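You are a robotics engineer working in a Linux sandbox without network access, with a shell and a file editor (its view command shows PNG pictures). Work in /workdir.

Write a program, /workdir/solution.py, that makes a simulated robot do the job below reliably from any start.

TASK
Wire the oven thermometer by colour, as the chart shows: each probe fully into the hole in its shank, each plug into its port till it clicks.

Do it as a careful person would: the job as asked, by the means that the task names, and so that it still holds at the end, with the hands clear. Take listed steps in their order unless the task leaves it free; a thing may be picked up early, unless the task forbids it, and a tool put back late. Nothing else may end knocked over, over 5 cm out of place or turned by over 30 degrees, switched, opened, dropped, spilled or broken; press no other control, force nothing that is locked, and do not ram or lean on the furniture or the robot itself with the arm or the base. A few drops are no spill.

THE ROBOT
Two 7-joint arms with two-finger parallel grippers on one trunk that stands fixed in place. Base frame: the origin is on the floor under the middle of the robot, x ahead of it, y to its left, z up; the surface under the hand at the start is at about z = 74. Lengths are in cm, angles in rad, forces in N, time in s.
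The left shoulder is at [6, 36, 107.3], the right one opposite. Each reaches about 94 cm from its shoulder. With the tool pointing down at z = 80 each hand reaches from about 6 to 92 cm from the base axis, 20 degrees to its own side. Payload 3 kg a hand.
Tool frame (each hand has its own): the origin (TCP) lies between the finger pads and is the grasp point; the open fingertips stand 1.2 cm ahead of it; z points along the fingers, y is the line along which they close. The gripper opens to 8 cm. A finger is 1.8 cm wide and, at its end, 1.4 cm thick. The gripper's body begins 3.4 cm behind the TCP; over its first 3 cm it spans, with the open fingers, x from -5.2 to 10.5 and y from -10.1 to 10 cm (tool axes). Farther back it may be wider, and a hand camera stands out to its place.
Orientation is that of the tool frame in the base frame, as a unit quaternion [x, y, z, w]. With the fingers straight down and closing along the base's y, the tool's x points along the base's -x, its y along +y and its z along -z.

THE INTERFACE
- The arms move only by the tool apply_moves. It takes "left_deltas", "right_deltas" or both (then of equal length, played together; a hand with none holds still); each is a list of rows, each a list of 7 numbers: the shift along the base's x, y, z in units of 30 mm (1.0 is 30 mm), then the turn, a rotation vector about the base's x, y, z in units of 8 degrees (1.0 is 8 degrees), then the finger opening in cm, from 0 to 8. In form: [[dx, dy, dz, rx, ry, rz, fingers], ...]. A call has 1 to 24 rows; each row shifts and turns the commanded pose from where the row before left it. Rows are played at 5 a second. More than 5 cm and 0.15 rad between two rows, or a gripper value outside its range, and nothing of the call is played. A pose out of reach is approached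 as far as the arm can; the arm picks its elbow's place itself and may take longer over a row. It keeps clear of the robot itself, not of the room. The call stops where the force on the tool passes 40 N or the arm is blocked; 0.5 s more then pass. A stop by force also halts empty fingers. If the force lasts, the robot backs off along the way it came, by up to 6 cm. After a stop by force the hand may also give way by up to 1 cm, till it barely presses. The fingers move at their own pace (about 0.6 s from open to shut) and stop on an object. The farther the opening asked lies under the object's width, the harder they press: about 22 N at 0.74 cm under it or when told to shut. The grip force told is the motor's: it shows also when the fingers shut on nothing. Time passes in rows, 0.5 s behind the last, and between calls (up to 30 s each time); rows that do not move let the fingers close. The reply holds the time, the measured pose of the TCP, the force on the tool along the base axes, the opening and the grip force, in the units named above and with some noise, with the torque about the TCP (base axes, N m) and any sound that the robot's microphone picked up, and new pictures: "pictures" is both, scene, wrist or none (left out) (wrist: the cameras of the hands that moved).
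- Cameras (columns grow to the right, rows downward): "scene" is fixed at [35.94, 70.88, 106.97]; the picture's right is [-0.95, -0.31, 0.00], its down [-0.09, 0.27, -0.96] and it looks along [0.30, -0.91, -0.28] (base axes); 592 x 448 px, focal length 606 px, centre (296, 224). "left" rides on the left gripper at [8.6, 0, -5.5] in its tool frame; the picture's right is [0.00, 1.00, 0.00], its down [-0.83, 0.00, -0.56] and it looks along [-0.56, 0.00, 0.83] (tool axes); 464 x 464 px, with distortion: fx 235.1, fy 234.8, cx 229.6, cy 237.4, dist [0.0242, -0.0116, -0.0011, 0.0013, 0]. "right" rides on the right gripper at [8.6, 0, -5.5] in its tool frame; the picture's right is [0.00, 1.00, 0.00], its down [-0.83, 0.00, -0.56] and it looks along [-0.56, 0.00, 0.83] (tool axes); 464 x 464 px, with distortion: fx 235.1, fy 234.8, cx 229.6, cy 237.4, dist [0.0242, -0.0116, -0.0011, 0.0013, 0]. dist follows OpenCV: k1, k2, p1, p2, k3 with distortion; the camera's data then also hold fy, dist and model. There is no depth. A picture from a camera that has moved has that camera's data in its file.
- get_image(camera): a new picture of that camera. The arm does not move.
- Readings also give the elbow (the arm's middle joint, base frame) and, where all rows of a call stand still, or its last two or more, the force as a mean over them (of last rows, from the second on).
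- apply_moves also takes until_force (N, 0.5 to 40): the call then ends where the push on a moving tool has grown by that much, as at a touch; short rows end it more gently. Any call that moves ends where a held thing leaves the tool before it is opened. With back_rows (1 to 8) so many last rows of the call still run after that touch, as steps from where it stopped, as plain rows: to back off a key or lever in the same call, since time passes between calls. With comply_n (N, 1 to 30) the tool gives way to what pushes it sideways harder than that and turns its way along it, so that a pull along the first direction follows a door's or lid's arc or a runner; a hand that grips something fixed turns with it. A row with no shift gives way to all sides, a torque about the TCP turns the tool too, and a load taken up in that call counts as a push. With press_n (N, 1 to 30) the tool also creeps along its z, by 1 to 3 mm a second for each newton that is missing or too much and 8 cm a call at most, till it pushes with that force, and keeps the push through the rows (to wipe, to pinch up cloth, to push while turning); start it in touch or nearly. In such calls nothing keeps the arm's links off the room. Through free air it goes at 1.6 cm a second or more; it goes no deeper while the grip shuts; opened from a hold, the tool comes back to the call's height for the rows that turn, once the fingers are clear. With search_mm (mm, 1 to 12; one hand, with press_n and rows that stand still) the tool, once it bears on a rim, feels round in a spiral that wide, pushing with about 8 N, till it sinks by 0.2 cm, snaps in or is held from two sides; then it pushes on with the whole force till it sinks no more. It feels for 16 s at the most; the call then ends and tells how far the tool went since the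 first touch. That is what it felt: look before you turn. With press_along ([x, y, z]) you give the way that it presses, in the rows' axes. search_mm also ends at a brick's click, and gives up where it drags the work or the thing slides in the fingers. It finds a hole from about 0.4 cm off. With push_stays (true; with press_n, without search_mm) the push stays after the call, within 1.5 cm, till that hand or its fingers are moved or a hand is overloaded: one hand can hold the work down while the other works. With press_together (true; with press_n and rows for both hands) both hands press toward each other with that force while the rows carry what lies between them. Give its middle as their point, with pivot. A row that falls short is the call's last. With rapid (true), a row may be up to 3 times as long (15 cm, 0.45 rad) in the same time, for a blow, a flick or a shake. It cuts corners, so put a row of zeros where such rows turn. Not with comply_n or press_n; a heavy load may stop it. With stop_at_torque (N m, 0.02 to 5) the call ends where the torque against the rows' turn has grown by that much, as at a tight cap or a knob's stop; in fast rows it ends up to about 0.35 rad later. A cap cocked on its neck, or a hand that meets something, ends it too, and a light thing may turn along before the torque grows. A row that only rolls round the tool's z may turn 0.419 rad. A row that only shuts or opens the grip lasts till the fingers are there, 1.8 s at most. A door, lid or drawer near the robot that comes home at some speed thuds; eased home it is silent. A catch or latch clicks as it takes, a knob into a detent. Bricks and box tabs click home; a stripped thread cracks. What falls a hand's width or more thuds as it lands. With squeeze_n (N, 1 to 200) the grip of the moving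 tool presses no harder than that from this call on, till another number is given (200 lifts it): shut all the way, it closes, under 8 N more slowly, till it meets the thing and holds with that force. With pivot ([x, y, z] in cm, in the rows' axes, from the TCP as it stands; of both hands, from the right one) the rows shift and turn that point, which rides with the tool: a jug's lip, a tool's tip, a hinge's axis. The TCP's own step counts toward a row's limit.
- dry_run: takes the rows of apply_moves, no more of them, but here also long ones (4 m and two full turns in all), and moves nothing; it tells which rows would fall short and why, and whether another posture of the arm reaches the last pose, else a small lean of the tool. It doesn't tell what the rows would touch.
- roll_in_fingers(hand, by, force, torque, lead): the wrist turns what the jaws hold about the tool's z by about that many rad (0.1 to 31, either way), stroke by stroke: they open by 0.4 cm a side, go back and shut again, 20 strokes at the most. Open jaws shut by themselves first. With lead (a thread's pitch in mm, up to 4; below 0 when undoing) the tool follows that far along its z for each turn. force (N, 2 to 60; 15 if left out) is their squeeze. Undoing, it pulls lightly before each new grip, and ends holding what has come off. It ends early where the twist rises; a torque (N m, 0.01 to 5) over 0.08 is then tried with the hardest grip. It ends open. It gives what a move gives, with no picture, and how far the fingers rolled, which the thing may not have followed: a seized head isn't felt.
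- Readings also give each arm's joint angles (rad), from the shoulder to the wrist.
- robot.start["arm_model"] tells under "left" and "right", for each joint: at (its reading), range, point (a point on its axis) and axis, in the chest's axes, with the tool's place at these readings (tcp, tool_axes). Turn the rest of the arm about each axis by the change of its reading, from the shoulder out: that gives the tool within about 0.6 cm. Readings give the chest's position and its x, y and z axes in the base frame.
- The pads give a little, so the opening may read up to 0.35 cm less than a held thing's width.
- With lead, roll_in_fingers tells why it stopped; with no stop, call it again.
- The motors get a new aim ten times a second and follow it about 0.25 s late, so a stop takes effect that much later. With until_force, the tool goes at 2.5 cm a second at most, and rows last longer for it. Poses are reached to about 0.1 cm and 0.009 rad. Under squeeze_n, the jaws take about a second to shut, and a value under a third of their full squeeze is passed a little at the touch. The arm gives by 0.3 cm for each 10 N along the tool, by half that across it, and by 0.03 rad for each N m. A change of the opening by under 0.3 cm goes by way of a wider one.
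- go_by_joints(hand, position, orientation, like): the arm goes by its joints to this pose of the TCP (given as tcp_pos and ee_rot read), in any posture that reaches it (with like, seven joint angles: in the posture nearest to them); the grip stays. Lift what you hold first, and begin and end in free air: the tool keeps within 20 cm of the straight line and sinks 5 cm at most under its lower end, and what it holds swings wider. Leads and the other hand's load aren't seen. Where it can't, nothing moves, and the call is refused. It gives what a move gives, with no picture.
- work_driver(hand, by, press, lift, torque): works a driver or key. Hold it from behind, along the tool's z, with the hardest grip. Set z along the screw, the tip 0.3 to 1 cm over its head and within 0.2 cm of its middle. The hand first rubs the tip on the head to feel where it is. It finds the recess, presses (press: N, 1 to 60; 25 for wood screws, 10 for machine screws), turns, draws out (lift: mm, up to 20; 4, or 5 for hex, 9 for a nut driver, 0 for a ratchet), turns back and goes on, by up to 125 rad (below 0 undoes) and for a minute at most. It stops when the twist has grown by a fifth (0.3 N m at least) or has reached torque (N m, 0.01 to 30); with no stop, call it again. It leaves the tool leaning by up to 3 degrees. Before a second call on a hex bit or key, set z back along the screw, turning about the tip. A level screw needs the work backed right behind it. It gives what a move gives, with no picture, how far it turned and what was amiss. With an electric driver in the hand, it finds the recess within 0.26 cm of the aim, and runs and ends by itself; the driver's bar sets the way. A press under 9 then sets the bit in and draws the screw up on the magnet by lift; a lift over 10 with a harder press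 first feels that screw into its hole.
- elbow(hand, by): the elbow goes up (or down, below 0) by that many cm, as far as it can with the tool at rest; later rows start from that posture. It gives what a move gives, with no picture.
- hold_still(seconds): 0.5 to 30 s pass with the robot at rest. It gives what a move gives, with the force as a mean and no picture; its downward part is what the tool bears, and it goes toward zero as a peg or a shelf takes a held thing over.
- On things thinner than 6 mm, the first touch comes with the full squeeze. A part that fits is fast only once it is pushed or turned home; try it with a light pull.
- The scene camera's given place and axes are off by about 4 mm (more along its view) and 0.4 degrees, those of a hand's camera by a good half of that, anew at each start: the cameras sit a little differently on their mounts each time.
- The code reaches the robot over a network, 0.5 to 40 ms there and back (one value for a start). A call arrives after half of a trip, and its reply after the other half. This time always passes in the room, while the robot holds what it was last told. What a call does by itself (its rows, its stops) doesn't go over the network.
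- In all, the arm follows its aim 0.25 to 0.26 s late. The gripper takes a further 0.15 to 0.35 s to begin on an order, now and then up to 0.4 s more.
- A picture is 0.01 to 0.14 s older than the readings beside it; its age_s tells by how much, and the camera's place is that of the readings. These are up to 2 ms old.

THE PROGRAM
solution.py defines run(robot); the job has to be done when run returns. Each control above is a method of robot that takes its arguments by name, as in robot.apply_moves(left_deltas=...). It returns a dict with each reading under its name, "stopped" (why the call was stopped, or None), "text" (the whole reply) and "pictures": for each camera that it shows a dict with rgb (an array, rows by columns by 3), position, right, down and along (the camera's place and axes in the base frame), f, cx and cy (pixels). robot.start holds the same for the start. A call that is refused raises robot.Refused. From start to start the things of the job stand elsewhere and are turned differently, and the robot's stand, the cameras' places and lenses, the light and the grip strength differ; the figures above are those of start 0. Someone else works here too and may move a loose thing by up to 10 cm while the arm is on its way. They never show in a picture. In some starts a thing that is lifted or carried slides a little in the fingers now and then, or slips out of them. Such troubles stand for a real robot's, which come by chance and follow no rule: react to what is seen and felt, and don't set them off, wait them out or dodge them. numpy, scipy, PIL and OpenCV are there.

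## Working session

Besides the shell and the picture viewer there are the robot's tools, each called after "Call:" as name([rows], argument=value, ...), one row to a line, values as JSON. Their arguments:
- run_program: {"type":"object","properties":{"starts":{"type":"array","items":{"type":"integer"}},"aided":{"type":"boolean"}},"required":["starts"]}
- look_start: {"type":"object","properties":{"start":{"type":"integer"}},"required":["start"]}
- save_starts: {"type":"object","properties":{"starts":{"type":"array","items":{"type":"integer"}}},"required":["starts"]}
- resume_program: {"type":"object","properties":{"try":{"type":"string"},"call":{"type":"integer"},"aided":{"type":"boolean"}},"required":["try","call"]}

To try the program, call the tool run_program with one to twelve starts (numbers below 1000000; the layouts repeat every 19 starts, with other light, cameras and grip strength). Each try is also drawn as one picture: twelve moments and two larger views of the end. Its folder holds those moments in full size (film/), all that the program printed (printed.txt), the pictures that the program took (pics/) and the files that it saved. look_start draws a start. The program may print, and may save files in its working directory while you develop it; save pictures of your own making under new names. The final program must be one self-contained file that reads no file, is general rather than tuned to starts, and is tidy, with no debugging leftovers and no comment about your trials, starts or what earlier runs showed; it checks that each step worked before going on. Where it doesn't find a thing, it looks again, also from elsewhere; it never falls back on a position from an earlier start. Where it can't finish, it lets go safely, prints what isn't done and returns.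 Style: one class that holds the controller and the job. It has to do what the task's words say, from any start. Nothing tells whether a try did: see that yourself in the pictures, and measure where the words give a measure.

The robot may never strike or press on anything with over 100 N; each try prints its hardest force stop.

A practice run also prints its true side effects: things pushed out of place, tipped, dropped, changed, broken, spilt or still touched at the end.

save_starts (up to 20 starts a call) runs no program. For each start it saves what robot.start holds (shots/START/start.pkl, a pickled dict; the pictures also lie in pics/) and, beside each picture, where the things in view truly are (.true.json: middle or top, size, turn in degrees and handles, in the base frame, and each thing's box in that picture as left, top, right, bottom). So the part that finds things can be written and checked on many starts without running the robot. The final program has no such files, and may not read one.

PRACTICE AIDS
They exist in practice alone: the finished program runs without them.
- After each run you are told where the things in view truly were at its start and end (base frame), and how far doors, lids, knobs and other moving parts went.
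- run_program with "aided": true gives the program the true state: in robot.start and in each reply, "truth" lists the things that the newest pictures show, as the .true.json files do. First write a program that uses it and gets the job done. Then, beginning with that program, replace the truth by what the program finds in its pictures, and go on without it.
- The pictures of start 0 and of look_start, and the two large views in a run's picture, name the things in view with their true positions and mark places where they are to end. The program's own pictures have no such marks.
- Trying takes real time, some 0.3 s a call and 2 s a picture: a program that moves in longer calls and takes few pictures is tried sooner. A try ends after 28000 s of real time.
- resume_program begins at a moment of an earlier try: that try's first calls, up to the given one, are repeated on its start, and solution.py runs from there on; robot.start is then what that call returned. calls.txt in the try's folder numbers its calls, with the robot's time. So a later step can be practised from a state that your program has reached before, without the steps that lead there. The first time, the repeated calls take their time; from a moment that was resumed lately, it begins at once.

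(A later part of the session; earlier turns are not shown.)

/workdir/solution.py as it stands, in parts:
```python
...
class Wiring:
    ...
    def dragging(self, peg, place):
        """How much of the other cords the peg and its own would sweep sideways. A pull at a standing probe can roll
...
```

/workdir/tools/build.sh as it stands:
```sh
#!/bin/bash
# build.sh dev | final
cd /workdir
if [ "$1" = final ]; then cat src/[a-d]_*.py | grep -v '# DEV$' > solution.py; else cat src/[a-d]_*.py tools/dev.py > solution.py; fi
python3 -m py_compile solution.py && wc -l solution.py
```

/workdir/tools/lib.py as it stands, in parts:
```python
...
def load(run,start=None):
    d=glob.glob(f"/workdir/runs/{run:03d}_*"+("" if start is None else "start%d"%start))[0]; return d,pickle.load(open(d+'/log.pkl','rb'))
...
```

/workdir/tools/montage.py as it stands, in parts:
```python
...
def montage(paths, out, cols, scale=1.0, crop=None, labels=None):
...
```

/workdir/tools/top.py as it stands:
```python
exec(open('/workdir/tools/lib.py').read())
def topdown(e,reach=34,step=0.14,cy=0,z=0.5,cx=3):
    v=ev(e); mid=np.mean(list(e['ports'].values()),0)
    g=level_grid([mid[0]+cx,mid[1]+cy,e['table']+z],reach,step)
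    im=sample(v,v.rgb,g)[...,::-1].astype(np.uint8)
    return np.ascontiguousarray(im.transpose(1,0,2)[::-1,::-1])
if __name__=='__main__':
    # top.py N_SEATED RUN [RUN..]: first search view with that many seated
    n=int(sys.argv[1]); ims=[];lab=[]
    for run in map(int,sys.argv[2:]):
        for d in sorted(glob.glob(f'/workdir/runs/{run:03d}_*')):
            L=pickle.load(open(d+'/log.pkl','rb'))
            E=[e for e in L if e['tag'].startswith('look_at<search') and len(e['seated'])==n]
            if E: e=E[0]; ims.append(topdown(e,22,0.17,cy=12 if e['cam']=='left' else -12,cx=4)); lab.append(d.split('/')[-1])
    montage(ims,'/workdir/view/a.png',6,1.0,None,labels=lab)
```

```bash
cd /workdir
grep -E "took|carry|RESULT" runs/010_start9/dev.txt | sed -n 4,7p | cut -c1-70;  grep -E "took|carry|RESULT" runs/010_start14/dev.txt | sed -n 11,15p | cut -c1-70
python3 tools/resume.py 10 9 111 'job.park("right"); job.draw_out = lambda *a: None
A = job.approach; job.approach = lambda h, held, first: A(h, held, False)
print(job.set_in("left", held), job.seated); job.look("left")'; python3 -m py_compile solution.py; sed -n 103,113p runs/010_start9/calls.txt | tr '\n' ';'
```

```text
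[103 187s] took 1.14 0.97 [ 1.46 -0.04  2.73] [ 0.71 -0.01  0.71] err[
[105 190s] carry 17.02
[119 212s] carry 16.99
[138 240s] RESULT red probe True True
[269 480s] took 1.15 0.75 [1.44 0.02 2.76] [0.71 0.   0.71] err[0.02 0
[271 482s] carry 17.00
[285 505s] carry 16.88
[303 533s] RESULT blue probe True True
[315 555s] took 1.25 0.99 [ 0.68 -0.01  2.08] [ 0.71 -0.01  0.71] err[
1533 solution.py
103 187.0 s apply_moves;104 189.6 s apply_moves;105 189.6 s dry_run;106 194.7 s apply_moves;107 195.7 s apply_moves;108 196.4 s apply_moves;109 196.4 s dry_run;110 199.8 s apply_moves;111 200.5 s apply_moves;112 204.1 s apply_moves;113 206.3 s apply_moves;
```

Call:
resume_program(try="010_start9", call=111, aided=true)

```text
start 9: the program ran to its end; ended at 262 s after 36 calls; force stops 0; side effects: red probe is still touched; picture: runs/016_start9/film.png
truly, at the start (base frame, cm): red probe lead middle [76.8, 25.2, 74.2]; red plug middle [62.0, 25.5, 74.6], turned 96.0 degrees; red probe middle [64.1, 21.6, 74.6], turned 96.0 degrees; yellow probe lead middle [66.6, 13.4, 74.2]; yellow plug middle [53.7, 17.1, 74.6], turned 61.0 degrees; yellow probe middle [53.2, 12.9, 74.6], turned 61.0 degrees; green probe lead middle [59.4, -18.5, 74.3]; green plug middle [46.9, -14.0, 74.6], turned 120.0 degrees; green probe middle [50.3, -16.7, 74.6], turned 120.0 degrees; blue probe lead middle [60.9, -37.6, 74.2]; blue plug middle [48.8, -29.9, 74.6], turned 55.0 degrees; blue probe middle [47.8, -34.1, 74.6], turned 55.0 degrees; red-tied lamb shank middle [68.8, 6.5, 77.2], turned 1.0 degrees; oven thermometer middle [53.0, -3.3, 75.6], turned -87.0 degrees; blue-tied lamb shank middle [69.2, -13.9, 77.2], turned 1.0 degrees; yellow-tied lamb shank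 middle [68.9, -0.3, 77.2], turned 1.0 degrees
truly, at the end (base frame, cm): red probe lead middle [70.8, 11.2, 80.2]; red plug middle [62.0, 26.5, 74.6], turned -139.0 degrees; red probe middle [65.5, 6.4, 80.6], turned 44.0 degrees; yellow probe lead middle [57.9, 8.3, 77.5]; yellow plug middle [37.6, 10.9, 74.6], turned 68.0 degrees; yellow probe middle [65.7, -0.4, 80.6], turned 42.0 degrees; green probe lead middle [59.4, -18.5, 74.3]; green plug middle [46.9, -14.0, 74.6], turned 120.0 degrees; green probe middle [50.3, -16.7, 74.6], turned 120.0 degrees; blue probe lead middle [60.9, -37.6, 74.2]; blue plug middle [48.8, -29.9, 74.6], turned 55.0 degrees; blue probe middle [47.8, -34.1, 74.6], turned 55.0 degrees; red-tied lamb shank middle [68.6, 6.7, 77.1], turned 5.0 degrees; yellow-tied lamb shank middle [68.8, -0.1, 77.2], turned 4.0 degrees; roasting tin middle [68.7, -3.8, 75.4], turned -89.0 degrees; green-tied lamb shank middle [69.1, -7.1, 77.2], turned 1.0 degrees
True {('yellow', 'probe'): True, ('red', 'probe'): np.True_}
```

```bash
cd /workdir && cut -c1-150 runs/016_start9/dev.txt | grep -E "cord|swept|met|push|held |Error|File"; python3 - <<'EOF'
exec(open('/workdir/tools/replay.py').read())
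d,L=load(16,9); L=[e for e in L if e['cam']=='left']
ims=[cv2.resize(bgr(ev(e))[::-1,::-1][170:440,110:360],(300,324),interpolation=cv2.INTER_CUBIC) for e in L]
montage(ims,'/workdir/view/a.png',5,1.0,None,labels=[str(e['call'])+e['tag'][:12] for e in L])
EOF
```

```text
[8 214s] fitheld (0.63 0.63 0.95 [-0.12  0.01  0.02] err[-0.01  0.09  0.02] tilt0 yaw43.0)
[8 214s] held 0.63 45.38 2.94 1.14
[8 214s] cord yellow [ 0.82  0.57 -0.  ]
[10 220s] swept [ 0.82  0.57 -0.  ] [1.84 1.27 0.01]
[18 231s] fitheld (0.64 0.61 0.74 [-0.04 -0.01 -0.02] err[ 0.03 -0.04 -0.03] tilt0 yaw44.0)
[18 231s] held 0.64 45.67 2.95 1.14
[18 231s] cord yellow [ 0.81  0.59 -0.  ]
[20 237s] swept [ 0.81  0.59 -0.  ] [1.82 1.25 0.15]
[28 248s] fitheld (0.64 0.60 -0.23 [0.08 0.07 0.05] err[-0.01 -0.01  0.06] tilt0 yaw44.0)
[28 248s] held 0.64 45.66 2.90 1.14
[28 248s] cord yellow [ 0.81  0.58 -0.  ]
[33 255s] met [-0.03  0.02] 1.39 [-1.1  0.   1.7]
[34 259s] pushed [-0.09 -0.03] 3.44 False [0.4 0.2 1.1]
[35 261s] pushed [-0.07 -0.07] 3.63 True [-3.2  1.4 19.2]
```

View /workdir/view/a.png

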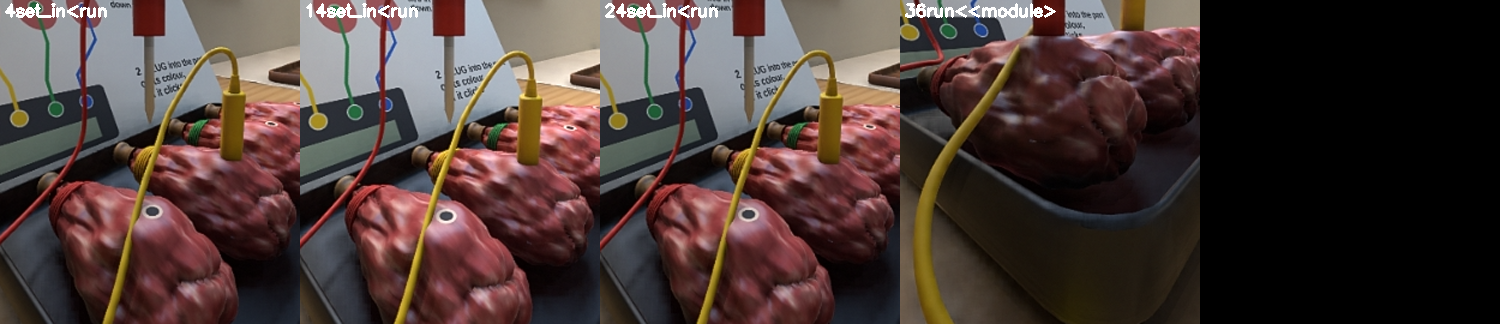

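```bash
cd /workdir && ls && wc -l src/*.py && cat tools/build.sh && cat src/a_head.py
```

```text
__pycache__
pics
runs
shots
solution.py
src
start0
tools
view
   80 src/a_head.py
  361 src/b_vision.py
   57 src/c_calib.py
  969 src/d_job.py
 1467 total
#!/bin/bash
# build.sh dev | final
cd /workdir
if [ "$1" = final ]; then cat src/[a-d]_*.py | grep -v '# DEV$' > solution.py; else cat src/[a-d]_*.py tools/dev.py > solution.py; fi
python3 -m py_compile solution.py && wc -l solution.py
"""Wires an oven thermometer by colour: the four probes into their shanks, then the four plugs into their ports.

Probes and plugs ("pegs") lie flat. A hand takes one leaning back by 45 degrees and sets it in leaning forward by
45 degrees, after the other hand's camera has seen from the side how it sits in the fingers. A peg that cannot be
taken so where it lies is first pinched from above and laid down in a free place.
Lengths are in cm, angles in degrees, forces in N.
"""
import itertools
from types import SimpleNamespace

import cv2
import numpy as np
from scipy.optimize import least_squares
from scipy.spatial.distance import cdist
from scipy.spatial.transform import Rotation

HANDS = ("left", "right")
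SIDE = {"left": 1, "right": -1}
COLOURS = ("red", "yellow", "green", "blue")
KINDS = ("probe", "plug")
UP = np.array([0.0, 0.0, 1.0])

# A peg is placed by its shoulder (where the metal meets the grip) and by the way that its tip points.
METAL = {"probe": 3.6, "plug": 1.4}
GRIP = {"probe": 4.0, "plug": 2.6}
RELIEF = 1.0
RADIUS, METAL_RADIUS = 0.62, 0.16
CORD = 42.0

PORT_HEIGHT, PORT_PITCH, PORT_RADIUS = 3.2, 3.1, 1.17
HOLE_HEIGHT, HOLE_PITCH, HOLE_RADIUS, RING_RADIUS = 5.9, 6.8, 0.28, 0.43
TIE_HEIGHT, TIE_DISTANCE = 4.3, 6.9

# The hand camera's place and its axes (right, down, along) in the tool frame.
CAMERA_PLACE = np.array([8.6, 0.0, -5.5])
CAMERA_AXES = np.array([[0.0, -0.8274, -0.5616], [1.0, 0.0, 0.0], [0.0, -0.5616, 0.8274]])


# ---------------------------------------------------------------------------------------------------- geometry

def unit(v):
    v = np.asarray(v, float)
    return v / np.maximum(np.linalg.norm(v, axis=-1, keepdims=True), 1e-9)


def distance(a, b):
    return float(np.linalg.norm(np.asarray(a, float) - b))


def heading(yaw):
    yaw = np.radians(yaw)
    return np.stack([np.cos(yaw), np.sin(yaw), np.zeros_like(yaw)], -1)


def yaw_of(v):
    return float(np.degrees(np.arctan2(v[1], v[0])))


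def wrapped(angle):
    return (angle + 180) % 360 - 180


def trust(change, error):
    """The share of a measured change to believe, given the measurement's usual error."""
    return change ** 2 / (change ** 2 + error ** 2)


def tool_axes(yaw, tilt):
    """The tool's axes when the fingers lean by `tilt` from straight down toward the heading `yaw`."""
    ahead, sin, cos = heading(yaw), np.sin(np.radians(tilt)), np.cos(np.radians(tilt))
    x, z = -ahead * cos - UP * sin, ahead * sin - UP * cos
    return np.column_stack([x, np.cross(z, x), z])


def level_grid(middle, reach, step):
    """Points of the level square around `middle`; rows run along y and columns along x."""
    count = int(round(reach / step))
    x, y = np.meshgrid(np.arange(-count, count + 1) * step, np.arange(-count, count + 1) * step)
    return np.asarray(middle, float) + np.stack([x, y, np.zeros_like(x)], -1)
```

```bash
cd /workdir && sed -n 1,420p src/d_job.py
```

```text
# ----------------------------------------------------------------------------------------------------- the hand

def box_points(xs, ys, zs):
    return np.array(list(itertools.product(xs, ys, zs)), float)


def finger_points(opening):
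    parts = [box_points((-wide, 0, wide), side * (opening / 2 + np.array([0, thick / 2, thick])), [z])
             for side in (-1, 1) for wide, thick, z in ((0.9, 1.45, 1.2), (0.9, 1.5, -0.4), (1.1, 2.1, -1.9))]
    return np.vstack(parts)


BODY_POINTS = np.vstack([
    box_points((-1.9, 0, 1.9), np.linspace(-10.1, 10.1, 25), [-3.4]),
    box_points((-2.7, 2.7), np.linspace(-10.1, 10.1, 25), [-5.0]),
    box_points((-3.2, 3.2), np.linspace(-10.1, 10.1, 21), (-7.0, -9.0)),
    box_points((-5.2, -4), (-1.5, 0, 1.5), (-4.5, -6.3, -8.1)),
    *(box_points([x], (-2.1, -0.7, 0.7, 2.1), [z]) for x, z in ((9.6, -4.9), (11, -6.9), (7.6, -6.2), (5.5, -7))),
    *(heading(np.arange(0, 360, 20.0)) * 6 - UP * z for z in (12, 15, 18, 21, 24, 27))])


def hand_points(pose, opening, carried=()):
    return pose[0] + np.vstack([finger_points(opening), BODY_POINTS, *carried]) @ tool_axes(pose[1], pose[2]).T


def other_hand(hand):
    return HANDS[1 - HANDS.index(hand)]


def wrist_turns_to(hand, yaw):
    return -185 < yaw * SIDE[hand] < 90


def between(start, end, share):
    """A pose is the TCP's place, its yaw and its tilt."""
    return tuple(a + share * (b - a) for a, b in zip(start, end))


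def at_height(pose, height):
    return np.array([*pose[0][:2], height]), pose[1], pose[2]


def in_tool(peg, tcp, axes):
    return changed(peg, shoulder=(peg.shoulder - tcp) @ axes, way=peg.way @ axes)


def box_distance(points, middle, back, half):
    """Signed distance to a level box whose first axis lies along `back`."""
    local = np.abs((points - middle) @ np.column_stack([back, np.cross(UP, back), UP])) - half
    return np.linalg.norm(np.maximum(local, 0), axis=-1) + np.minimum(local.max(-1), 0)


def segment_distance(points, start, end):
    span = end - start
    share = np.clip((points - start) @ span / (span @ span + 1e-9), 0, 1)
    return np.linalg.norm(points - start - share[..., None] * span, axis=-1)


# ------------------------------------------------------------------------------------------------------- the job

class Wiring:
    LEAN = 45
    OPEN = 2.5
    TAKE_BEHIND = {"probe": 3.0, "plug": 1.9}
    HOVER = 4.0
    MAP_STEP = 0.25

    def __init__(self, robot):
        self.robot = robot
        self.reading = robot.start
        self.opening = {hand: 8.0 for hand in HANDS}
        self.yaw = {hand: 0.0 for hand in HANDS}
        self.mount = {hand: np.zeros(6) for hand in HANDS}
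        self.table = 74.0
        self.ports = self.holes = None
        self.seated = {}
        self.lying = {}
        self.taken = None
        self.failed_pinches = []
        self.snapped = False
        self.map_grid = self.clutter = self.cords = self.clutter_gap = self.cord_gap = None

    # ------------------------------------------------------------------------------------------------ moving

    def tcp(self, hand):
        return np.array(self.reading[hand + "_tcp_pos"], float)

    def axes(self, hand):
        return Rotation.from_quat(self.reading[hand + "_ee_rot"]).as_matrix()

    def pose(self, hand):
        """The TCP's place, its yaw (counted on past half a turn) and its tilt."""
        axes = self.axes(hand)
        yaw = self.yaw[hand] + wrapped(yaw_of(axes[:, 1]) - 90 - self.yaw[hand])
        return self.tcp(hand), yaw, float(np.degrees(np.arctan2(axes[:, 2] @ heading(yaw), -axes[2, 2])))

    def rows(self, hand, poses, step, turn):
        """Rows that lead from where the hand is through these poses."""
        last, place, axes = self.pose(hand), self.tcp(hand), self.axes(hand)
        rows = []
        for pose in poses:
            angle = np.hypot(pose[1] - last[1], pose[2] - last[2])
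            count = int(np.ceil(max(distance(pose[0], last[0]) / step, angle / turn, 1)))
            for share in np.arange(1, count + 1) / count:
                next_place, yaw, tilt = between(last, pose, share)
                next_axes = tool_axes(yaw, tilt)
                turn_by = Rotation.from_matrix(next_axes @ axes.T).as_rotvec(degrees=True)
                rows.append([float(v) for v in (*(next_place - place) / 3, *turn_by / 8, self.opening[hand])])
                place, axes = next_place, next_axes
            last = pose
        return rows

    def send(self, hand, rows, **options):
        self.reading = self.robot.apply_moves(**{hand + "_deltas": rows}, **options)
        self.yaw[hand] = self.pose(hand)[1]
        self.snapped = self.snapped or any("heard" in line and "snap" in line for line in self.reading["text"].split("\n"))
        return self.reading

    def rest(self, hand, count=1, **options):
        return self.send(hand, [[0.0] * 6 + [float(self.opening[hand])]] * count, **options)

    def move(self, hand, *poses, step=2.6, turn=7.0, **options):
        """Goes through the poses; tells whether the hand arrived."""
        rows = self.rows(hand, poses, step, turn)
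        for first in range(0, len(rows), 22):
            if self.send(hand, rows[first:first + 22], **options)["stopped"]:
                "until_force" in options or dev("stopped", hand, poses[-1], self.tcp(hand), self.reading["stopped"][:160])  # DEV
                return False
        place, yaw, tilt = self.pose(hand)
        if not (distance(place, poses[-1][0]) < 0.6 and np.hypot(yaw - poses[-1][1], tilt - poses[-1][2]) < 4):  # DEV
            dev("short", hand, poses[-1], self.pose(hand), self.reading[hand + "_joint angles"])  # DEV
        return distance(place, poses[-1][0]) < 0.6 and np.hypot(yaw - poses[-1][1], tilt - poses[-1][2]) < 4

    def shift(self, hand, by, **options):
        place, yaw, tilt = self.pose(hand)
        return self.move(hand, (place + by, yaw, tilt), **options)

    def grip(self, hand, opening, **options):
        self.opening[hand] = opening
        return self.rest(hand, 2, **options)[hand + "_grip_width"]

    def holds(self, hand):
        return self.opening[hand] == 0 and self.reading[hand + "_grip_width"] > 0.12

    def force(self, hand):
        return np.array(self.reading[hand + "_contact_force"], float)

    def high(self, pose):
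        """The pose raised to the height at which the hand and what it holds pass over everything."""
        return at_height(pose, max(pose[0][2], self.table + 17.5))

    def way_to(self, hand, pose):
        return [self.high(self.pose(hand)), self.high(pose), pose]

    def travel(self, hand, pose, **options):
        self.park(other_hand(hand))
        return self.move(hand, *self.way_to(hand, pose), **options)

    def reaches(self, hand, poses):
        for step in (10, 20, 40):
            rows = self.rows(hand, poses, step, 3 * step)
            if len(rows) <= 24:
                break
        try:
            text = self.robot.dry_run(**{hand + "_deltas": rows})["text"]
        except self.robot.Refused:
            return False
        if "every row is in reach" not in text:  # DEV
            dev("unreached", hand, poses[-1], text[:230])  # DEV
        return "every row is in reach" in text

    def within_arm(self, hand, pose):
        """A quick test of whether the arm is long enough for the pose."""
        shoulder = np.array(self.robot.start["chest position"]) + [6, 36 * SIDE[hand], 0]
        axes = tool_axes(pose[1], pose[2])
        wrist = pose[0] - 20.7 * axes[:, 2]
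        back = shoulder - wrist
        level = back - axes[:, 2] * (back @ axes[:, 2])
        return 27 < np.linalg.norm(back - 8.8 * unit(level)) < 70

    def park(self, hand):
        """Takes the hand out of the other's way, with the arm in the posture it had at the start."""
        middle = self.row()[0] if self.ports else np.array([58.0, 0, 0])
        place = np.array([52, middle[1] + 33 * SIDE[hand], self.table + 27])
        if distance(self.tcp(hand), place) < 2:
            return
        self.move(hand, *self.way_to(hand, (place, 0, 0)))
        home = self.robot.start[hand + "_joint angles"]
        if np.abs(np.subtract(self.reading[hand + "_joint angles"], home)).max() > 1.3:
            dev("posture", hand, self.reading[hand + "_joint angles"])  # DEV
            try:
                self.reading = self.robot.go_by_joints(hand=hand, position=[float(v) for v in place],
                                                       orientation=[0.0, 1.0, 0.0, 0.0], like=list(home))
                self.yaw[hand] = 0.0
            except self.robot.Refused:
                pass

    # ----------------------------------------------------------------------------------------------- looking

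    def look(self, hand):
        reply = self.rest(hand, pictures="wrist")
        dev_view(self, hand, reply)  # DEV
        return make_view(reply["pictures"][hand], self.tcp(hand), self.axes(hand), reply[hand + "_grip_width"],
                         self.mount[hand])

    def view_pose(self, hand, target, yaw, tilt, away):
        """The pose that has the target a little above the picture's middle, leaning otherwise if out of reach."""
        poses = []
        for lean in tilt + np.array(sorted(range(-20, 46, 3), key=lambda ease: abs(ease - 1))) - 1:
            axes = tool_axes(yaw, lean)
            sight = axes @ CAMERA_AXES @ unit([0, -0.12, 1])
            poses.append((target - sight * away - axes @ CAMERA_PLACE, yaw, lean))
        fit = (pose for pose in poses if self.within_arm(hand, pose) and self.within_arm(hand, self.high(pose))
               and pose[0][2] > min(poses[0][0][2] - 1, self.table + 13))
        return next(fit, None)

    def look_at(self, hand, target, yaw, tilt, away):
        poses = (self.view_pose(hand, target, turned, tilt, away) for turned in (yaw, yaw / 2, 0, -30 * SIDE[hand]))
        pose = next((pose for pose in poses if pose), None)
        if pose:
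            self.travel(hand, pose)
        return self.look(hand)

    def row(self):
        """The middle of the row of ports, and the level direction from the thermometer's display toward it."""
        middle, yaw, _ = row_pose(self.ports)
        return middle, heading(yaw - 90)

    def tin(self):
        """The middle of the row of holes, and the level direction from the holes toward the bones."""
        middle, yaw, _ = row_pose(self.holes)
        return middle, heading(yaw - 90)

    def socket(self, colour, kind):
        return (self.holes if kind == "probe" else self.ports)[colour]

    def find_thermometer(self):
        for hand in HANDS:
            view = make_view(self.robot.start["pictures"][hand], self.tcp(hand), self.axes(hand), 8, self.mount[hand])
            self.ports = self.ports or find_ports(view, self.table)
        for hand in HANDS:
            for x, y in ((60, 8), (48, 16), (66, 22)):
                if not self.ports:
                    view = self.look_at(hand, np.array([x, y * SIDE[hand], self.table]), 0, -15, 32)
                    self.ports = find_ports(view, self.table)
        return bool(self.ports)

    def calibrate(self):
        """Looks at ports and holes from several sides with both hands, to place them and the cameras exactly."""
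        views = {hand: [] for hand in HANDS}
        holes = None
        for hand in HANDS:
            for yaw, tilt, away in ((0, -12, 21), (-70, -34, 22), (-100, 0, 20), (-40, 15, 19), (30, 10, 21),
                                    (55, -35, 22)):
                middle, back = self.row()
                view = self.look_at(hand, middle + back * (2 if tilt < -20 else 5), yaw * SIDE[hand], tilt, away)
                views[hand].append(view)
                if not holes:
                    self.ports = find_ports(view, self.table) or self.ports
                    holes = find_holes(view, self.table, self.ports)
        fit = holes and fit_mounts(views, self.ports, holes)
        if fit:
            self.mount, self.ports, self.holes = fit
            self.table = self.row()[0][2] - PORT_HEIGHT
            dev_calibrated(self)  # DEV
        return bool(fit)

    def update_sockets(self, view):
        """Places the ports and the free holes anew from a view from above; tells whether all were seen."""
        ports = find_ports(view, self.table) or self.ports
        fits = [fit_disc(view, colour, ports[colour]) for colour in COLOURS]
        clear = np.array([quality > 0.5 for _, quality in fits])
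        if clear.sum() >= 2:
            _, _, ranks = row_pose(ports)
            design = np.column_stack([np.ones(4), ranks - 1.5])
            weight = np.array([quality ** 4 for _, quality in fits]) * clear
            middle, way = np.linalg.lstsq(design * weight[:, None],
                                          np.array([place for place, _ in fits]) * weight[:, None], rcond=None)[0]
            self.ports = dict(zip(COLOURS, port_row(middle, yaw_of(way), ranks)))
        seen = clear.sum() >= 2
        for colour in COLOURS:
            if (colour, "probe") not in self.seated:
                place, quality = fit_hole(view, self.holes[colour], 1.8)
                if quality <= 0.55:
                    place, quality = fit_hole(view, find_moved_hole(view, colour, self.holes[colour], self.tin()[1]), 0.5)
                seen = seen and quality > 0.55
                if quality > 0.55:
                    self.holes[colour] = place
        return seen

    def check_sockets(self, hand):
        for yaw, away in ((0, 22), (-35, 24), (30, 30)):
            middle, back = self.row()
            view = self.look_at(hand, middle + back * 4, yaw * SIDE[hand], -14, away)
            if self.update_sockets(view):
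                return True
        return False

    def update_map(self, view):
        """Notes where the view shows something other than the bare table: bulky clutter, and cords or pegs."""
        if self.map_grid is None:
            self.map_grid = level_grid([*self.row()[0][:2], self.table + 0.3], 60, self.MAP_STEP)
            self.clutter = np.zeros(self.map_grid.shape[:2], bool)
            self.cords = np.zeros((*self.clutter.shape, len(COLOURS)), bool)
        grid = self.map_grid
        seen = (sample(view, view.seen, grid) > 0.99) & (unit(view.eye - grid)[..., 2] > 0.55)
        warmth = cv2.GaussianBlur(sample(view, view.warmth, grid), (0, 0), 1.5)
        tints = np.stack([sample(view, view.tint[colour], grid) for colour in COLOURS], -1)
        tint = tints.max(-1)
        foreign = seen & ((warmth < 0.25 * np.median(warmth[seen])) | (tint > 0.5))
        bulky = cv2.morphologyEx(foreign.astype(np.uint8), cv2.MORPH_OPEN, np.ones((10, 10), np.uint8)) > 0
        thin = cv2.morphologyEx(tint, cv2.MORPH_TOPHAT, np.ones((9, 9), np.uint8)) > 0.14
        self.clutter[seen], self.cords[seen] = bulky[seen], (thin[..., None] & (tints == tint[..., None]))[seen]
        self.clutter &= self.known_distance(grid + UP) > 5.5
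        self.clutter_gap, self.cord_gap = (cv2.distanceTransform((~mask).astype(np.uint8), cv2.DIST_L2, 5) * self.MAP_STEP
                                           for mask in (self.clutter, self.cords.any(-1)))

    def on_map(self, layer, points):
        cells = np.clip(np.round((points - self.map_grid[0, 0]) / self.MAP_STEP).astype(int), 0, len(layer) - 1)
        return layer[cells[..., 1], cells[..., 0]]

    def look_alikes(self, colour):
        """Places of things in this colour that are no lying pegs."""
        places = [self.ports[colour], self.holes[colour] + self.tin()[1] * TIE_DISTANCE + UP * (TIE_HEIGHT - HOLE_HEIGHT)]
        return places + [self.socket(colour, kind) + UP * height for kind in KINDS if (colour, kind) in self.seated
                         for height in (1, GRIP[kind] - 0.5)]

    def note_pegs(self, view, middle, mistaken):
        """Notes the loose pegs that the view shows."""
        for key, peg in list(self.lying.items()):
            if sample(view, view.seen, peg.shoulder + np.outer([1, -5], peg.way)).min() > 0.5:
                del self.lying[key]
        hole_middle, back = self.tin()
        for colour in COLOURS:
            if all((colour, kind) in self.seated for kind in KINDS):
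                continue
            for peg in find_pegs(view, colour, self.table + RADIUS, middle, 32):
                place, key = grip_middle(peg), (colour, peg.kind)
                if (key in self.seated or (place - hole_middle) @ back > 14
                        or any(segment_distance(other, view.eye, place) < 1.5 for other in self.look_alikes(colour))
                        or any(distance(other[:2], place[:2]) < 2 for other in mistaken)
                        or sample(view, view.seen, peg.shoulder + np.outer([0.5, -GRIP[peg.kind] - 0.5], peg.way)).min() < 0.5):
                    continue
                peg.rating -= 0.25 * (self.on_map(self.clutter_gap, place) < 1) + 0.2 * (self.known_distance(place) < 0.5)
                if peg.rating > (self.lying[key].rating if key in self.lying else 0.42):
                    self.lying[key] = peg

    def search(self, hand, colour, kind, mistaken):
        """Looks over the table for the peg, first on the hand's own side, then farther afield."""
        for x, y in ((1, 20), (-10, 14), (12, 17), (3, 0), (0, 34), (0, -18)):
            middle = np.array([self.row()[0][0] + x, self.tin()[0][1] + y * SIDE[hand], self.table])
            looker = hand if y >= 0 else other_hand(hand)
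            self.opening[looker] = 8.0
            view = self.look_at(looker, middle, 0, -22, 29)
            self.update_map(view)
            self.lying.pop((colour, kind), None)
            self.note_pegs(view, middle, mistaken)
            dev_map(self, view)  # DEV
            if (colour, kind) in self.lying:
                return self.lying[colour, kind]
        return None

    def sight(self, hand, colour, kind, expected):
        """Finds the peg, first where it is expected, and places it exactly. Gives it and a view of it, or Nones."""
        mistaken = []
        for _ in range(5):
            expected = expected or self.search(hand, colour, kind, mistaken)
            if expected is None:
                break
            peg, view = self.inspect(self.nearest_hand(hand, expected), expected)
            if peg:
                self.lying[colour, kind] = peg
                self.update_map(view)
                return peg, view
            dev("mistaken", colour, kind, expected.shoulder, expected.rating)  # DEV
            mistaken.append(grip_middle(expected))
            expected = None
        return None, None

    def nearest_hand(self, hand, peg):
        return hand if (peg.shoulder[1] - self.row()[0][1]) * SIDE[hand] > -8 else other_hand(hand)

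    def inspect(self, hand, peg):
        """Places the peg exactly from near by. Gives it, or None where it isn't there, and a view of it."""
        if self.known_distance(peg.shoulder + np.outer(np.linspace(1, -GRIP[peg.kind] - 1, 5), peg.way)).min() > 0.9:
            if self.can_take(hand, peg, 0.5):
                self.opening[hand] = self.OPEN
                place, yaw, tilt = self.take_pose(peg)
                self.travel(hand, (place + UP * 4, yaw, tilt))
                view = self.look(hand)
            else:
                view = self.look_at(hand, grip_middle(peg), 0, -22, 20)
            for seen in find_pegs(view, peg.colour, self.table + RADIUS, grip_middle(peg), 12):
                if seen.kind == peg.kind and seen.rating > 0.72:
                    return seen, view
        return self.inspect_in_depth(hand, peg)

    def inspect_in_depth(self, hand, peg):
        """Places a peg that may lie on something from two views, one on either side of it."""
        middle, still = grip_middle(peg), np.zeros(3)
        self.opening[hand] = 8.0
        views = [self.look_at(hand, middle + unit(np.cross(UP, peg.way)) * aside, 0, -25, 23) for aside in (-5, 5)]
        found = []
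        for height in self.table + RADIUS + np.array([0, 0.8, 1.6, 2.4, 3.2, 4.2, 5.2, 6.2]):
            for guess in find_pegs(views[0], peg.colour, height, middle, 7)[:2]:
                free = [(axis, still) for axis in np.eye(3)] + [(still, UP * 0.5), (still, np.cross(UP, guess.way) * 0.6)]
                found += [refine_peg(views, changed(guess, kind=kind), free, 0.45) for kind in KINDS]
        best = max((one for one in found if one.kind == peg.kind), key=lambda one: one.rating, default=None)
        dev("depth", best and (best.rating, best.shoulder, best.way, dev_error(best)))  # DEV
        if best is None or best.rating < 0.5 or any(
                one.rating > best.rating + 0.05 and axis_distance(best, grip_middle(one)) < 0.8 for one in found):
            return None, views[0]
        flat = self.refit_flat(views, best)
        return (flat if flat.rating > best.rating - 0.06 else best), views[0]

    def refit_flat(self, views, peg):
        """Places the peg anew, taken to lie flat on the table near where it was."""
        flat = changed(peg, way=unit(peg.way * [1, 1, 0]), shoulder=np.array([*peg.shoulder[:2], self.table + RADIUS]))
        still = np.zeros(3)
```

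```bash
cd /workdir && sed -n 420,700p src/d_job.py
```

```text
        still = np.zeros(3)
        return refine_peg(views, flat, [((1, 0, 0), still), ((0, 1, 0), still), (still, UP * 0.5)], 0.25)

    @staticmethod
    def intruders(view, peg, spots, start, end):
        """For spots along the peg's axis: how plainly cords and other pegs show on a patch as wide as a finger, between
        these two distances to the peg's left. The values of each patch are in rising order."""
        side = unit(np.cross(UP, peg.way))
        along = np.asarray(spots, float)[:, None, None] + np.linspace(-1.05, 1.05, 15)[:, None]
        across = np.linspace(start, end, 23)
        points = peg.shoulder + along[..., None] * peg.way + across[:, None] * side
        bulk = np.where((along < 0.5) & (along > -GRIP[peg.kind] - 0.6), RADIUS + 0.3, 0.55)
        own = (np.abs(across) < bulk) | (along < -GRIP[peg.kind] - RELIEF)
        seen = sample(view, cv2.erode(view.seen, np.ones((7, 7), np.uint8)), points) > 0.5
        shown = [sample(view, thin_tint(view, colour, peg.shoulder), points) * (seen & ~(own & (colour == peg.colour)))
                 for colour in COLOURS]
        return np.sort(np.max(shown, 0).reshape(len(along), -1))

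    def crowding(self, view, peg, spots, opening):
        """For each spot: how plainly something else shows between pads that are this far apart."""
        return self.intruders(view, peg, spots, -opening / 2, opening / 2)[:, -6]

    def underfoot(self, view, peg, spots, opening):
        """For each spot: how plainly something wider than a cord shows where a finger would come down."""
        return np.max([self.intruders(view, peg, spots, side * opening / 2, side * (opening / 2 + 1.45))[:, -100]
                       for side in (-1, 1)], 0)

    # ---------------------------------------------------------------------------------------------- planning

    def known_distance(self, points):
        """Distance to the thermometer, the tin's rim, the shanks, the standing pegs and the chart behind the tin."""
        middle, back = self.row()
        gaps = [box_distance(points, middle - back * 1.7 - UP * 1.6, back, [3.75, 6.75, 1.6])]
        middle, back = self.tin()
        height = points[..., 2] - self.table
        outline = box_distance(points * [1, 1, 0], middle * [1, 1, 0] + back * 2.8, back, [8.6, 14.3, 50])
        gaps.append(np.hypot(outline, np.maximum(height - 2.6, 0)) - 0.3)
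        for hole in self.holes.values():
            core = hole - UP * 2.75
            gaps += [segment_distance(points, core - back * 0.9, core + back * 2.5) - 2.75,
                     segment_distance(points, core, core + back * 9) - 1.4]
        for colour, kind in self.seated:
            foot = self.socket(colour, kind)
            gaps.append(segment_distance(points, foot, foot + UP * (GRIP[kind] + RELIEF)) - RADIUS)
        gaps.append(np.maximum(13.5 + 0.15 * height - (points - middle) @ back,
                               np.abs((points - middle) @ np.cross(UP, back)) - 23))
        return np.min(gaps, 0)

    def clearance(self, pose, opening, peg, clutter=True, carried=()):
        """The least gap between the hand, with the points that it carries, and all on the table but this peg."""
        points = hand_points(pose, opening, carried)
        gap = self.known_distance(points).min()
        if clutter:
            over = np.maximum(points[:, 2] - self.table - 3.3, 0)
            gap = min(gap, np.hypot(self.on_map(self.clutter_gap, points), over).min())
        for key, other in self.lying.items():
            if key != (peg.colour, peg.kind):
                gap = min(gap, axis_distance(other, points).min() - RADIUS + 0.3)
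        return gap

    def room_between(self, start, end, held):
        """The least gap on the straight way between two poses, with a peg in the fingers."""
        carried = held.shoulder + np.outer(np.linspace(-GRIP[held.kind] - RELIEF, METAL[held.kind], 8), held.way)
        return min(self.clearance(between(start, end, share), 2 * RADIUS, held, carried=carried)
                   for share in np.linspace(0, 1, 12))

    def take_pose(self, peg):
        """The leaning pose in which the flat peg is taken to be set in."""
        place = peg.shoulder - peg.way * self.TAKE_BEHIND[peg.kind]
        return np.array([*place[:2], self.table + 1.57]), yaw_of(-peg.way), -self.LEAN

    def can_take(self, hand, peg, room):
        pose = self.take_pose(peg)
        return (-100 < pose[1] * SIDE[hand] < 60 and self.within_arm(hand, self.high(pose)) and self.within_arm(hand, pose)
                and self.clearance(pose, self.OPEN, peg) > room)

    def strain(self, plug, tail):
        """How much a move of the plug's tail to this place risks pulling at a shank that its cord has caught on."""
        hole, back, now = self.holes[plug.colour], self.tin()[1], tail_of(plug)
        risks = []
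        for other in self.holes.values():
            if distance(other, hole) < 1.5 * HOLE_PITCH and distance(other, now) < distance(hole, now) + 0.1:
                for catch in (other, other + back * 9 - UP * 3):
                    free = CORD - 3 - distance(catch, hole + UP * 5)
                    before, after = distance(catch, now), distance(catch, tail)
                    risks.append(0.25 * max(0, after - before) + 1.5 * max(0, after - max(before, free)))
        return max(risks)

    def in_the_way(self, peg, start, end):
        """How nearly the peg's cord, running from start to end, would lie over the other loose pegs."""
        return sum(max(0, 1 - segment_distance(grip_middle(other), start, end) / 3)
                   for key, other in self.lying.items() if key != (peg.colour, peg.kind))

    def dragging(self, peg, place):
        """How much of the other cords the peg and its own would sweep sideways. A pull at a standing probe can roll
        its shank, so the cords of those count most."""
        anchor = tail_of(peg) - peg.way * 10
        lines = (np.vstack([np.linspace(tip_of(one), tail_of(one), 8), np.linspace(tail_of(one), anchor, 9)[1:]])
                 for one in (peg, place))
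        swept = np.linspace(*lines, 25)
        areas = np.abs(np.cross(*np.gradient(swept, axis=(0, 1)))[..., 2])
        weights = [(colour != peg.colour) * (0.8 if (colour, "probe") in self.seated else 0.25) for colour in COLOURS]
        return float((areas * (self.on_map(self.cords, swept) @ weights)).sum())

    def moving_cost(self, hand, peg, place):
        """Favours a short move that leaves the cord straight behind the peg, on the hand's own side."""
        old, new = tail_of(peg), tail_of(place)
        anchor = old - peg.way * 10
        aside = (place.shoulder - self.row()[0])[1] * SIDE[hand]
        cost = 0.2 * distance(new, old) + 0.3 * max(0, 10 - distance(new, anchor)) + 3 * self.in_the_way(peg, old, new)
        cost += (wrapped(yaw_of(place.way) - yaw_of(new - anchor)) / 35) ** 2 + 0.3 * max(0, 38 - place.shoulder[0])
        cost += self.dragging(peg, place) + 0.3 * max(0, 10 - aside)
        return cost + (self.strain(peg, new) if peg.kind == "plug" and (peg.colour, "probe") in self.seated else 0)

    def free_places(self, hand, peg, least, sprung=0.0):
        """For each heading, the best place at least this far off where the peg lies clear and well for the hand, also
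        if its cord turns it a little, or by as much as it has `sprung` before."""
        middle = self.row()[0]
        bed = box_points(np.arange(-GRIP[peg.kind] - RELIEF - 1, METAL[peg.kind] + 0.5, 0.8), (-1.2, 0, 1.2), [0])
        places = []
        for yaw in np.array([-75, -55, -35, -15, 5, 25]) * SIDE[hand]:
            way = -heading(yaw)
            spread = bed @ np.array([way, np.cross(UP, way), UP])
            options = []
            for x, y in itertools.product(np.arange(-21, 8, 1.5), np.arange(-8, 36, 1.5)):
                shoulder = np.array([middle[0] + x, middle[1] + y * SIDE[hand], self.table + RADIUS])
                gap = min(self.on_map(layer, shoulder + spread).min() for layer in (self.cord_gap, self.clutter_gap))
                if gap > 0.2 and distance(shoulder, peg.shoulder) > least:
                    place = changed(peg, shoulder=shoulder, way=way)
                    options.append((self.moving_cost(hand, peg, place) + 3 * max(0, 1 - gap), place))
            places += itertools.islice(
                ((cost, place) for cost, place in sorted(options, key=lambda option: option[0])
                 if self.known_distance(place.shoulder + spread).min() > 1
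                 and self.within_arm(self.nearest_hand(hand, peg), (place.shoulder, 0, 0))
                 and all(self.can_take(hand, changed(place, way=-heading(yaw + turn)), room)
                         for turn, room in ((0, 1.2), (-12, 0.4), (12, 0.4), (sprung, 0.4)))), 1)
        return sorted(places, key=lambda option: option[0])

    # ---------------------------------------------------------------------------------------------- handling

    def lower(self, hand, pose, force=4.0):
        """Goes the last way down to the pose, gently; gives how far above it the hand ended."""
        place, yaw, tilt = pose
        if self.tcp(hand)[2] > place[2] + 1.6:
            self.move(hand, (place + UP * 1.2, yaw, tilt), step=0.5, until_force=force + 2)
        if self.tcp(hand)[2] < place[2] + 1.6:
            self.move(hand, pose, step=0.2, until_force=force)
        return self.tcp(hand)[2] - place[2]

    def back_away(self, hand):
        """Opens the fingers a little and rises."""
        if self.opening[hand] < self.OPEN:
            self.grip(hand, self.OPEN)
        self.shift(hand, UP * 4, step=1.3)

    def pinches(self, hand, peg, view):
        """Ways to pinch the peg from above, by its grip or its metal: each with its cost, spot, opening and pose."""
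        best = {}
        for first, last, opening in ((0.1 - GRIP[peg.kind], 0, 2.2), (1.1, METAL[peg.kind] + 0.1, 1.5)):
            spots = np.arange(first, last, 0.3)
            crowding, underfoot = (rate(view, peg, spots, opening) for rate in (self.crowding, self.underfoot))
            dev("crowding", crowding.round(1), underfoot.round(1))  # DEV
            for (spot, crowded, blocked), half_turns, tilt in itertools.product(
                    zip(spots, crowding > 0.4, underfoot > 0.35), (-2, -1, 0, 1, 2), (0, 20, -20)):
                place = peg.shoulder + peg.way * spot
                cost = 4 * crowded + 5 * blocked + 2 * np.max(crowding * np.exp(-np.abs(spots - spot) / 1.5))
                cost += 5 * sum(distance(place, failed) < 0.9 for failed in self.failed_pinches)
                cost += 0.15 * abs(spot + GRIP[peg.kind] / 2) + 0.6 * (spot > 0)
                reach = 1.2 * np.cos(np.radians(tilt)) + 0.9 * abs(np.sin(np.radians(tilt)))
                place[2] = max(place[2] - (0.26 if crowded else 0.36) - abs(tilt) / 120, self.table + 0.1) + reach
                pose = place, yaw_of(-peg.way) + 180 * half_turns, tilt
                if wrist_turns_to(hand, pose[1]) and self.within_arm(hand, pose):
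                    gap = self.clearance(pose, opening, peg, clutter=False)
                    cost += abs(pose[1]) / 120 + abs(tilt) / 30 + 6 * max(0, 0.7 - gap)
                    if cost < best.get((half_turns, tilt), [np.inf])[0]:
                        best[half_turns, tilt] = cost, spot, opening, pose
        return list(best.values())

    def relocate(self, mover, peg, view, places):
        """Pinches the peg from above and lays it down in one of these places; gives that place, or None."""
        plans = []
        for (effort, spot, opening, pose), (cost, place), turns in itertools.product(
                self.pinches(mover, peg, view), places, (0, -1, 1)):
            turn = wrapped(yaw_of(place.way) - yaw_of(peg.way)) + 360 * turns
            above = (pose[0] - peg.shoulder - peg.way * spot)[2] + 0.06
            down = place.shoulder + place.way * spot + UP * above, pose[1] + turn, pose[2]
            if abs(turn) < 240 and wrist_turns_to(mover, down[1]):
                plans.append((effort + cost + (abs(down[1]) + abs(turn)) / 120, spot, opening, pose, down, place))
        for _, spot, opening, pose, down, place in sorted(plans, key=lambda plan: plan[0])[:12]:
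            if self.reaches(mover, [*self.way_to(mover, pose), at_height(down, down[0][2] + 4), down]):
                break
        else:
            dev("no plan", len(plans))  # DEV
            return None
        self.opening[mover] = opening
        laid = (self.travel(mover, at_height(pose, pose[0][2] + 4)) and self.lower(mover, pose) < 0.3
                and self.grip(mover, 0.0, comply_n=12) > 0.12)
        dev("relocate", spot, pose, down, laid, self.reading[mover + "_grip_width"])  # DEV
        if laid:
            held = in_tool(peg, pose[0], tool_axes(pose[1], pose[2]))
            for lift, room in ((1.8, 0.5), (4, 1.2), (7, 1.5), (11, 2), (16, 0)):
                over = [at_height(end, pose[0][2] + lift) for end in (pose, down)]
                if self.room_between(*over, held) > room:
                    break
            dev("lift", lift)  # DEV
            self.taken = peg
            self.move(mover, *over, at_height(down, min(over[1][0][2], down[0][2] + 3)), step=1.2)
            laid = self.holds(mover) and self.lower(mover, down, 3.0) < 1
        if not laid:
            self.failed_pinches.append(peg.shoulder + peg.way * spot)
        self.back_away(mover)
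        return place if laid else None

    def take(self, hand, peg):
        """Takes the flat peg with the leaning hand; gives how it lies in the tool frame, or None."""
        pose = self.take_pose(peg)
        self.opening[hand] = self.OPEN
        above = at_height(pose, pose[0][2] + 4)
        there = distance(self.tcp(hand), above[0]) < 1.5 or self.travel(hand, above)
        if there and self.lower(hand, pose) < 0.22 and 1.0 < self.grip(hand, 0.0) < 1.4:
            peg = self.refit_flat([self.look(hand)], peg)
            held = in_tool(peg, self.tcp(hand), self.axes(hand))
            shoulder, way = held.shoulder, held.way
            dev("took", self.reading[hand + "_grip_width"], peg.rating, shoulder, way, dev_error(peg))  # DEV
            if peg.rating > 0.5 and abs(shoulder[1]) < 0.25 and abs(way[1]) < 0.08:
                return changed(peg, shoulder=shoulder * [1, 0, 1], way=unit(way * [1, 0, 1]))
        dev("take failed", self.tcp(hand) - pose[0], self.reading[hand + "_grip_width"])  # DEV
        self.back_away(hand)
        return None

    def fetch(self, hand, colour, kind):
        """Finds the peg, frees it if need be and takes it; gives how it lies in the tool frame, or None."""
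        laid, failed = None, False
        for _ in range(7):
            peg, view = self.sight(hand, colour, kind, laid)
            if peg is None:
                break
            mover = self.nearest_hand(hand, peg)
            spots = np.linspace(-GRIP[kind] - 1, 0.45 - self.TAKE_BEHIND[kind], 4)
            crowded = self.crowding(view, peg, spots, 2.8).max() > 0.4
            flat = abs(peg.way[2]) < 1e-3 and abs(peg.shoulder[2] - self.table - RADIUS) < 1e-3
            handy = flat and mover == hand and self.can_take(hand, peg, 0.4)
            dev("found", colour, kind, 0, peg.rating, peg.shoulder, yaw_of(-peg.way), dev_error(peg), "crowding", self.crowding(view, peg, spots, 2.8), "flat", flat, "handy", handy)  # DEV
            if handy and not crowded and not failed and self.reaches(hand, [self.take_pose(peg)]):
                held = self.take(hand, peg)
                if held:
                    return held
                laid, failed = None, True
            else:
                sprung = np.clip(1.3 * wrapped(yaw_of(peg.way) - yaw_of(laid.way)), -60, 60) if laid else 0.0
                places = self.free_places(hand, peg, 8 if crowded else 2, sprung) or self.free_places(hand, peg, 2)
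                laid, failed = self.relocate(mover, peg, view, places), False
        return None

    # -------------------------------------------------------------------------------------------- setting in

    def over_socket(self, held, yaw, height):
        """The pose that holds the peg upright with its tip this high over its socket."""
        tilt = float(np.clip(np.degrees(np.arctan2(held.way[0], held.way[2])), self.LEAN - 12, self.LEAN + 5))
        return self.socket(held.colour, held.kind) + UP * height - tool_axes(yaw, tilt) @ tip_of(held), yaw, tilt

    def tip_offset(self, hand, held):
        """Where the held peg's tip is, seen from its socket."""
        return self.tcp(hand) + self.axes(hand) @ tip_of(held) - self.socket(held.colour, held.kind)

    def approach(self, hand, held, from_table):
        """The lowest clear way to over the socket, with the roomiest heading in reach.

        Pegs come from the hand's own side, but an inner probe comes from the front, down a long, slanting lane: so the
        outer probe, which stands by then, keeps its cord from the bones, and the cord trails beside the hole."""
        best, slant, lanes = {"probe": -45, "plug": -62}[held.kind], 0, [5]
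        if held.kind == "probe" and held.colour == dict(self.shares())[hand][0]:
            best, slant, lanes = yaw_of(self.tin()[1]) * SIDE[hand] - 5, -17 * SIDE[hand], [19, 15, 11, 5]
        options = []
        for yaw in (best + np.arange(-54, 60, 6)) * SIDE[hand]:
            seat = self.over_socket(held, yaw, -METAL[held.kind])
            body = seat[0] + BODY_POINTS @ tool_axes(*seat[1:]).T
            options.append((abs(yaw * SIDE[hand] - best) / 40 - 2 * min(self.known_distance(body).min(), 1.0), yaw, seat))
        options.sort(key=lambda option: option[0])
        for (_, yaw, seat), lane in itertools.product(options[:10], lanes if from_table else [0]):
            hover = self.over_socket(held, yaw, self.HOVER)
```

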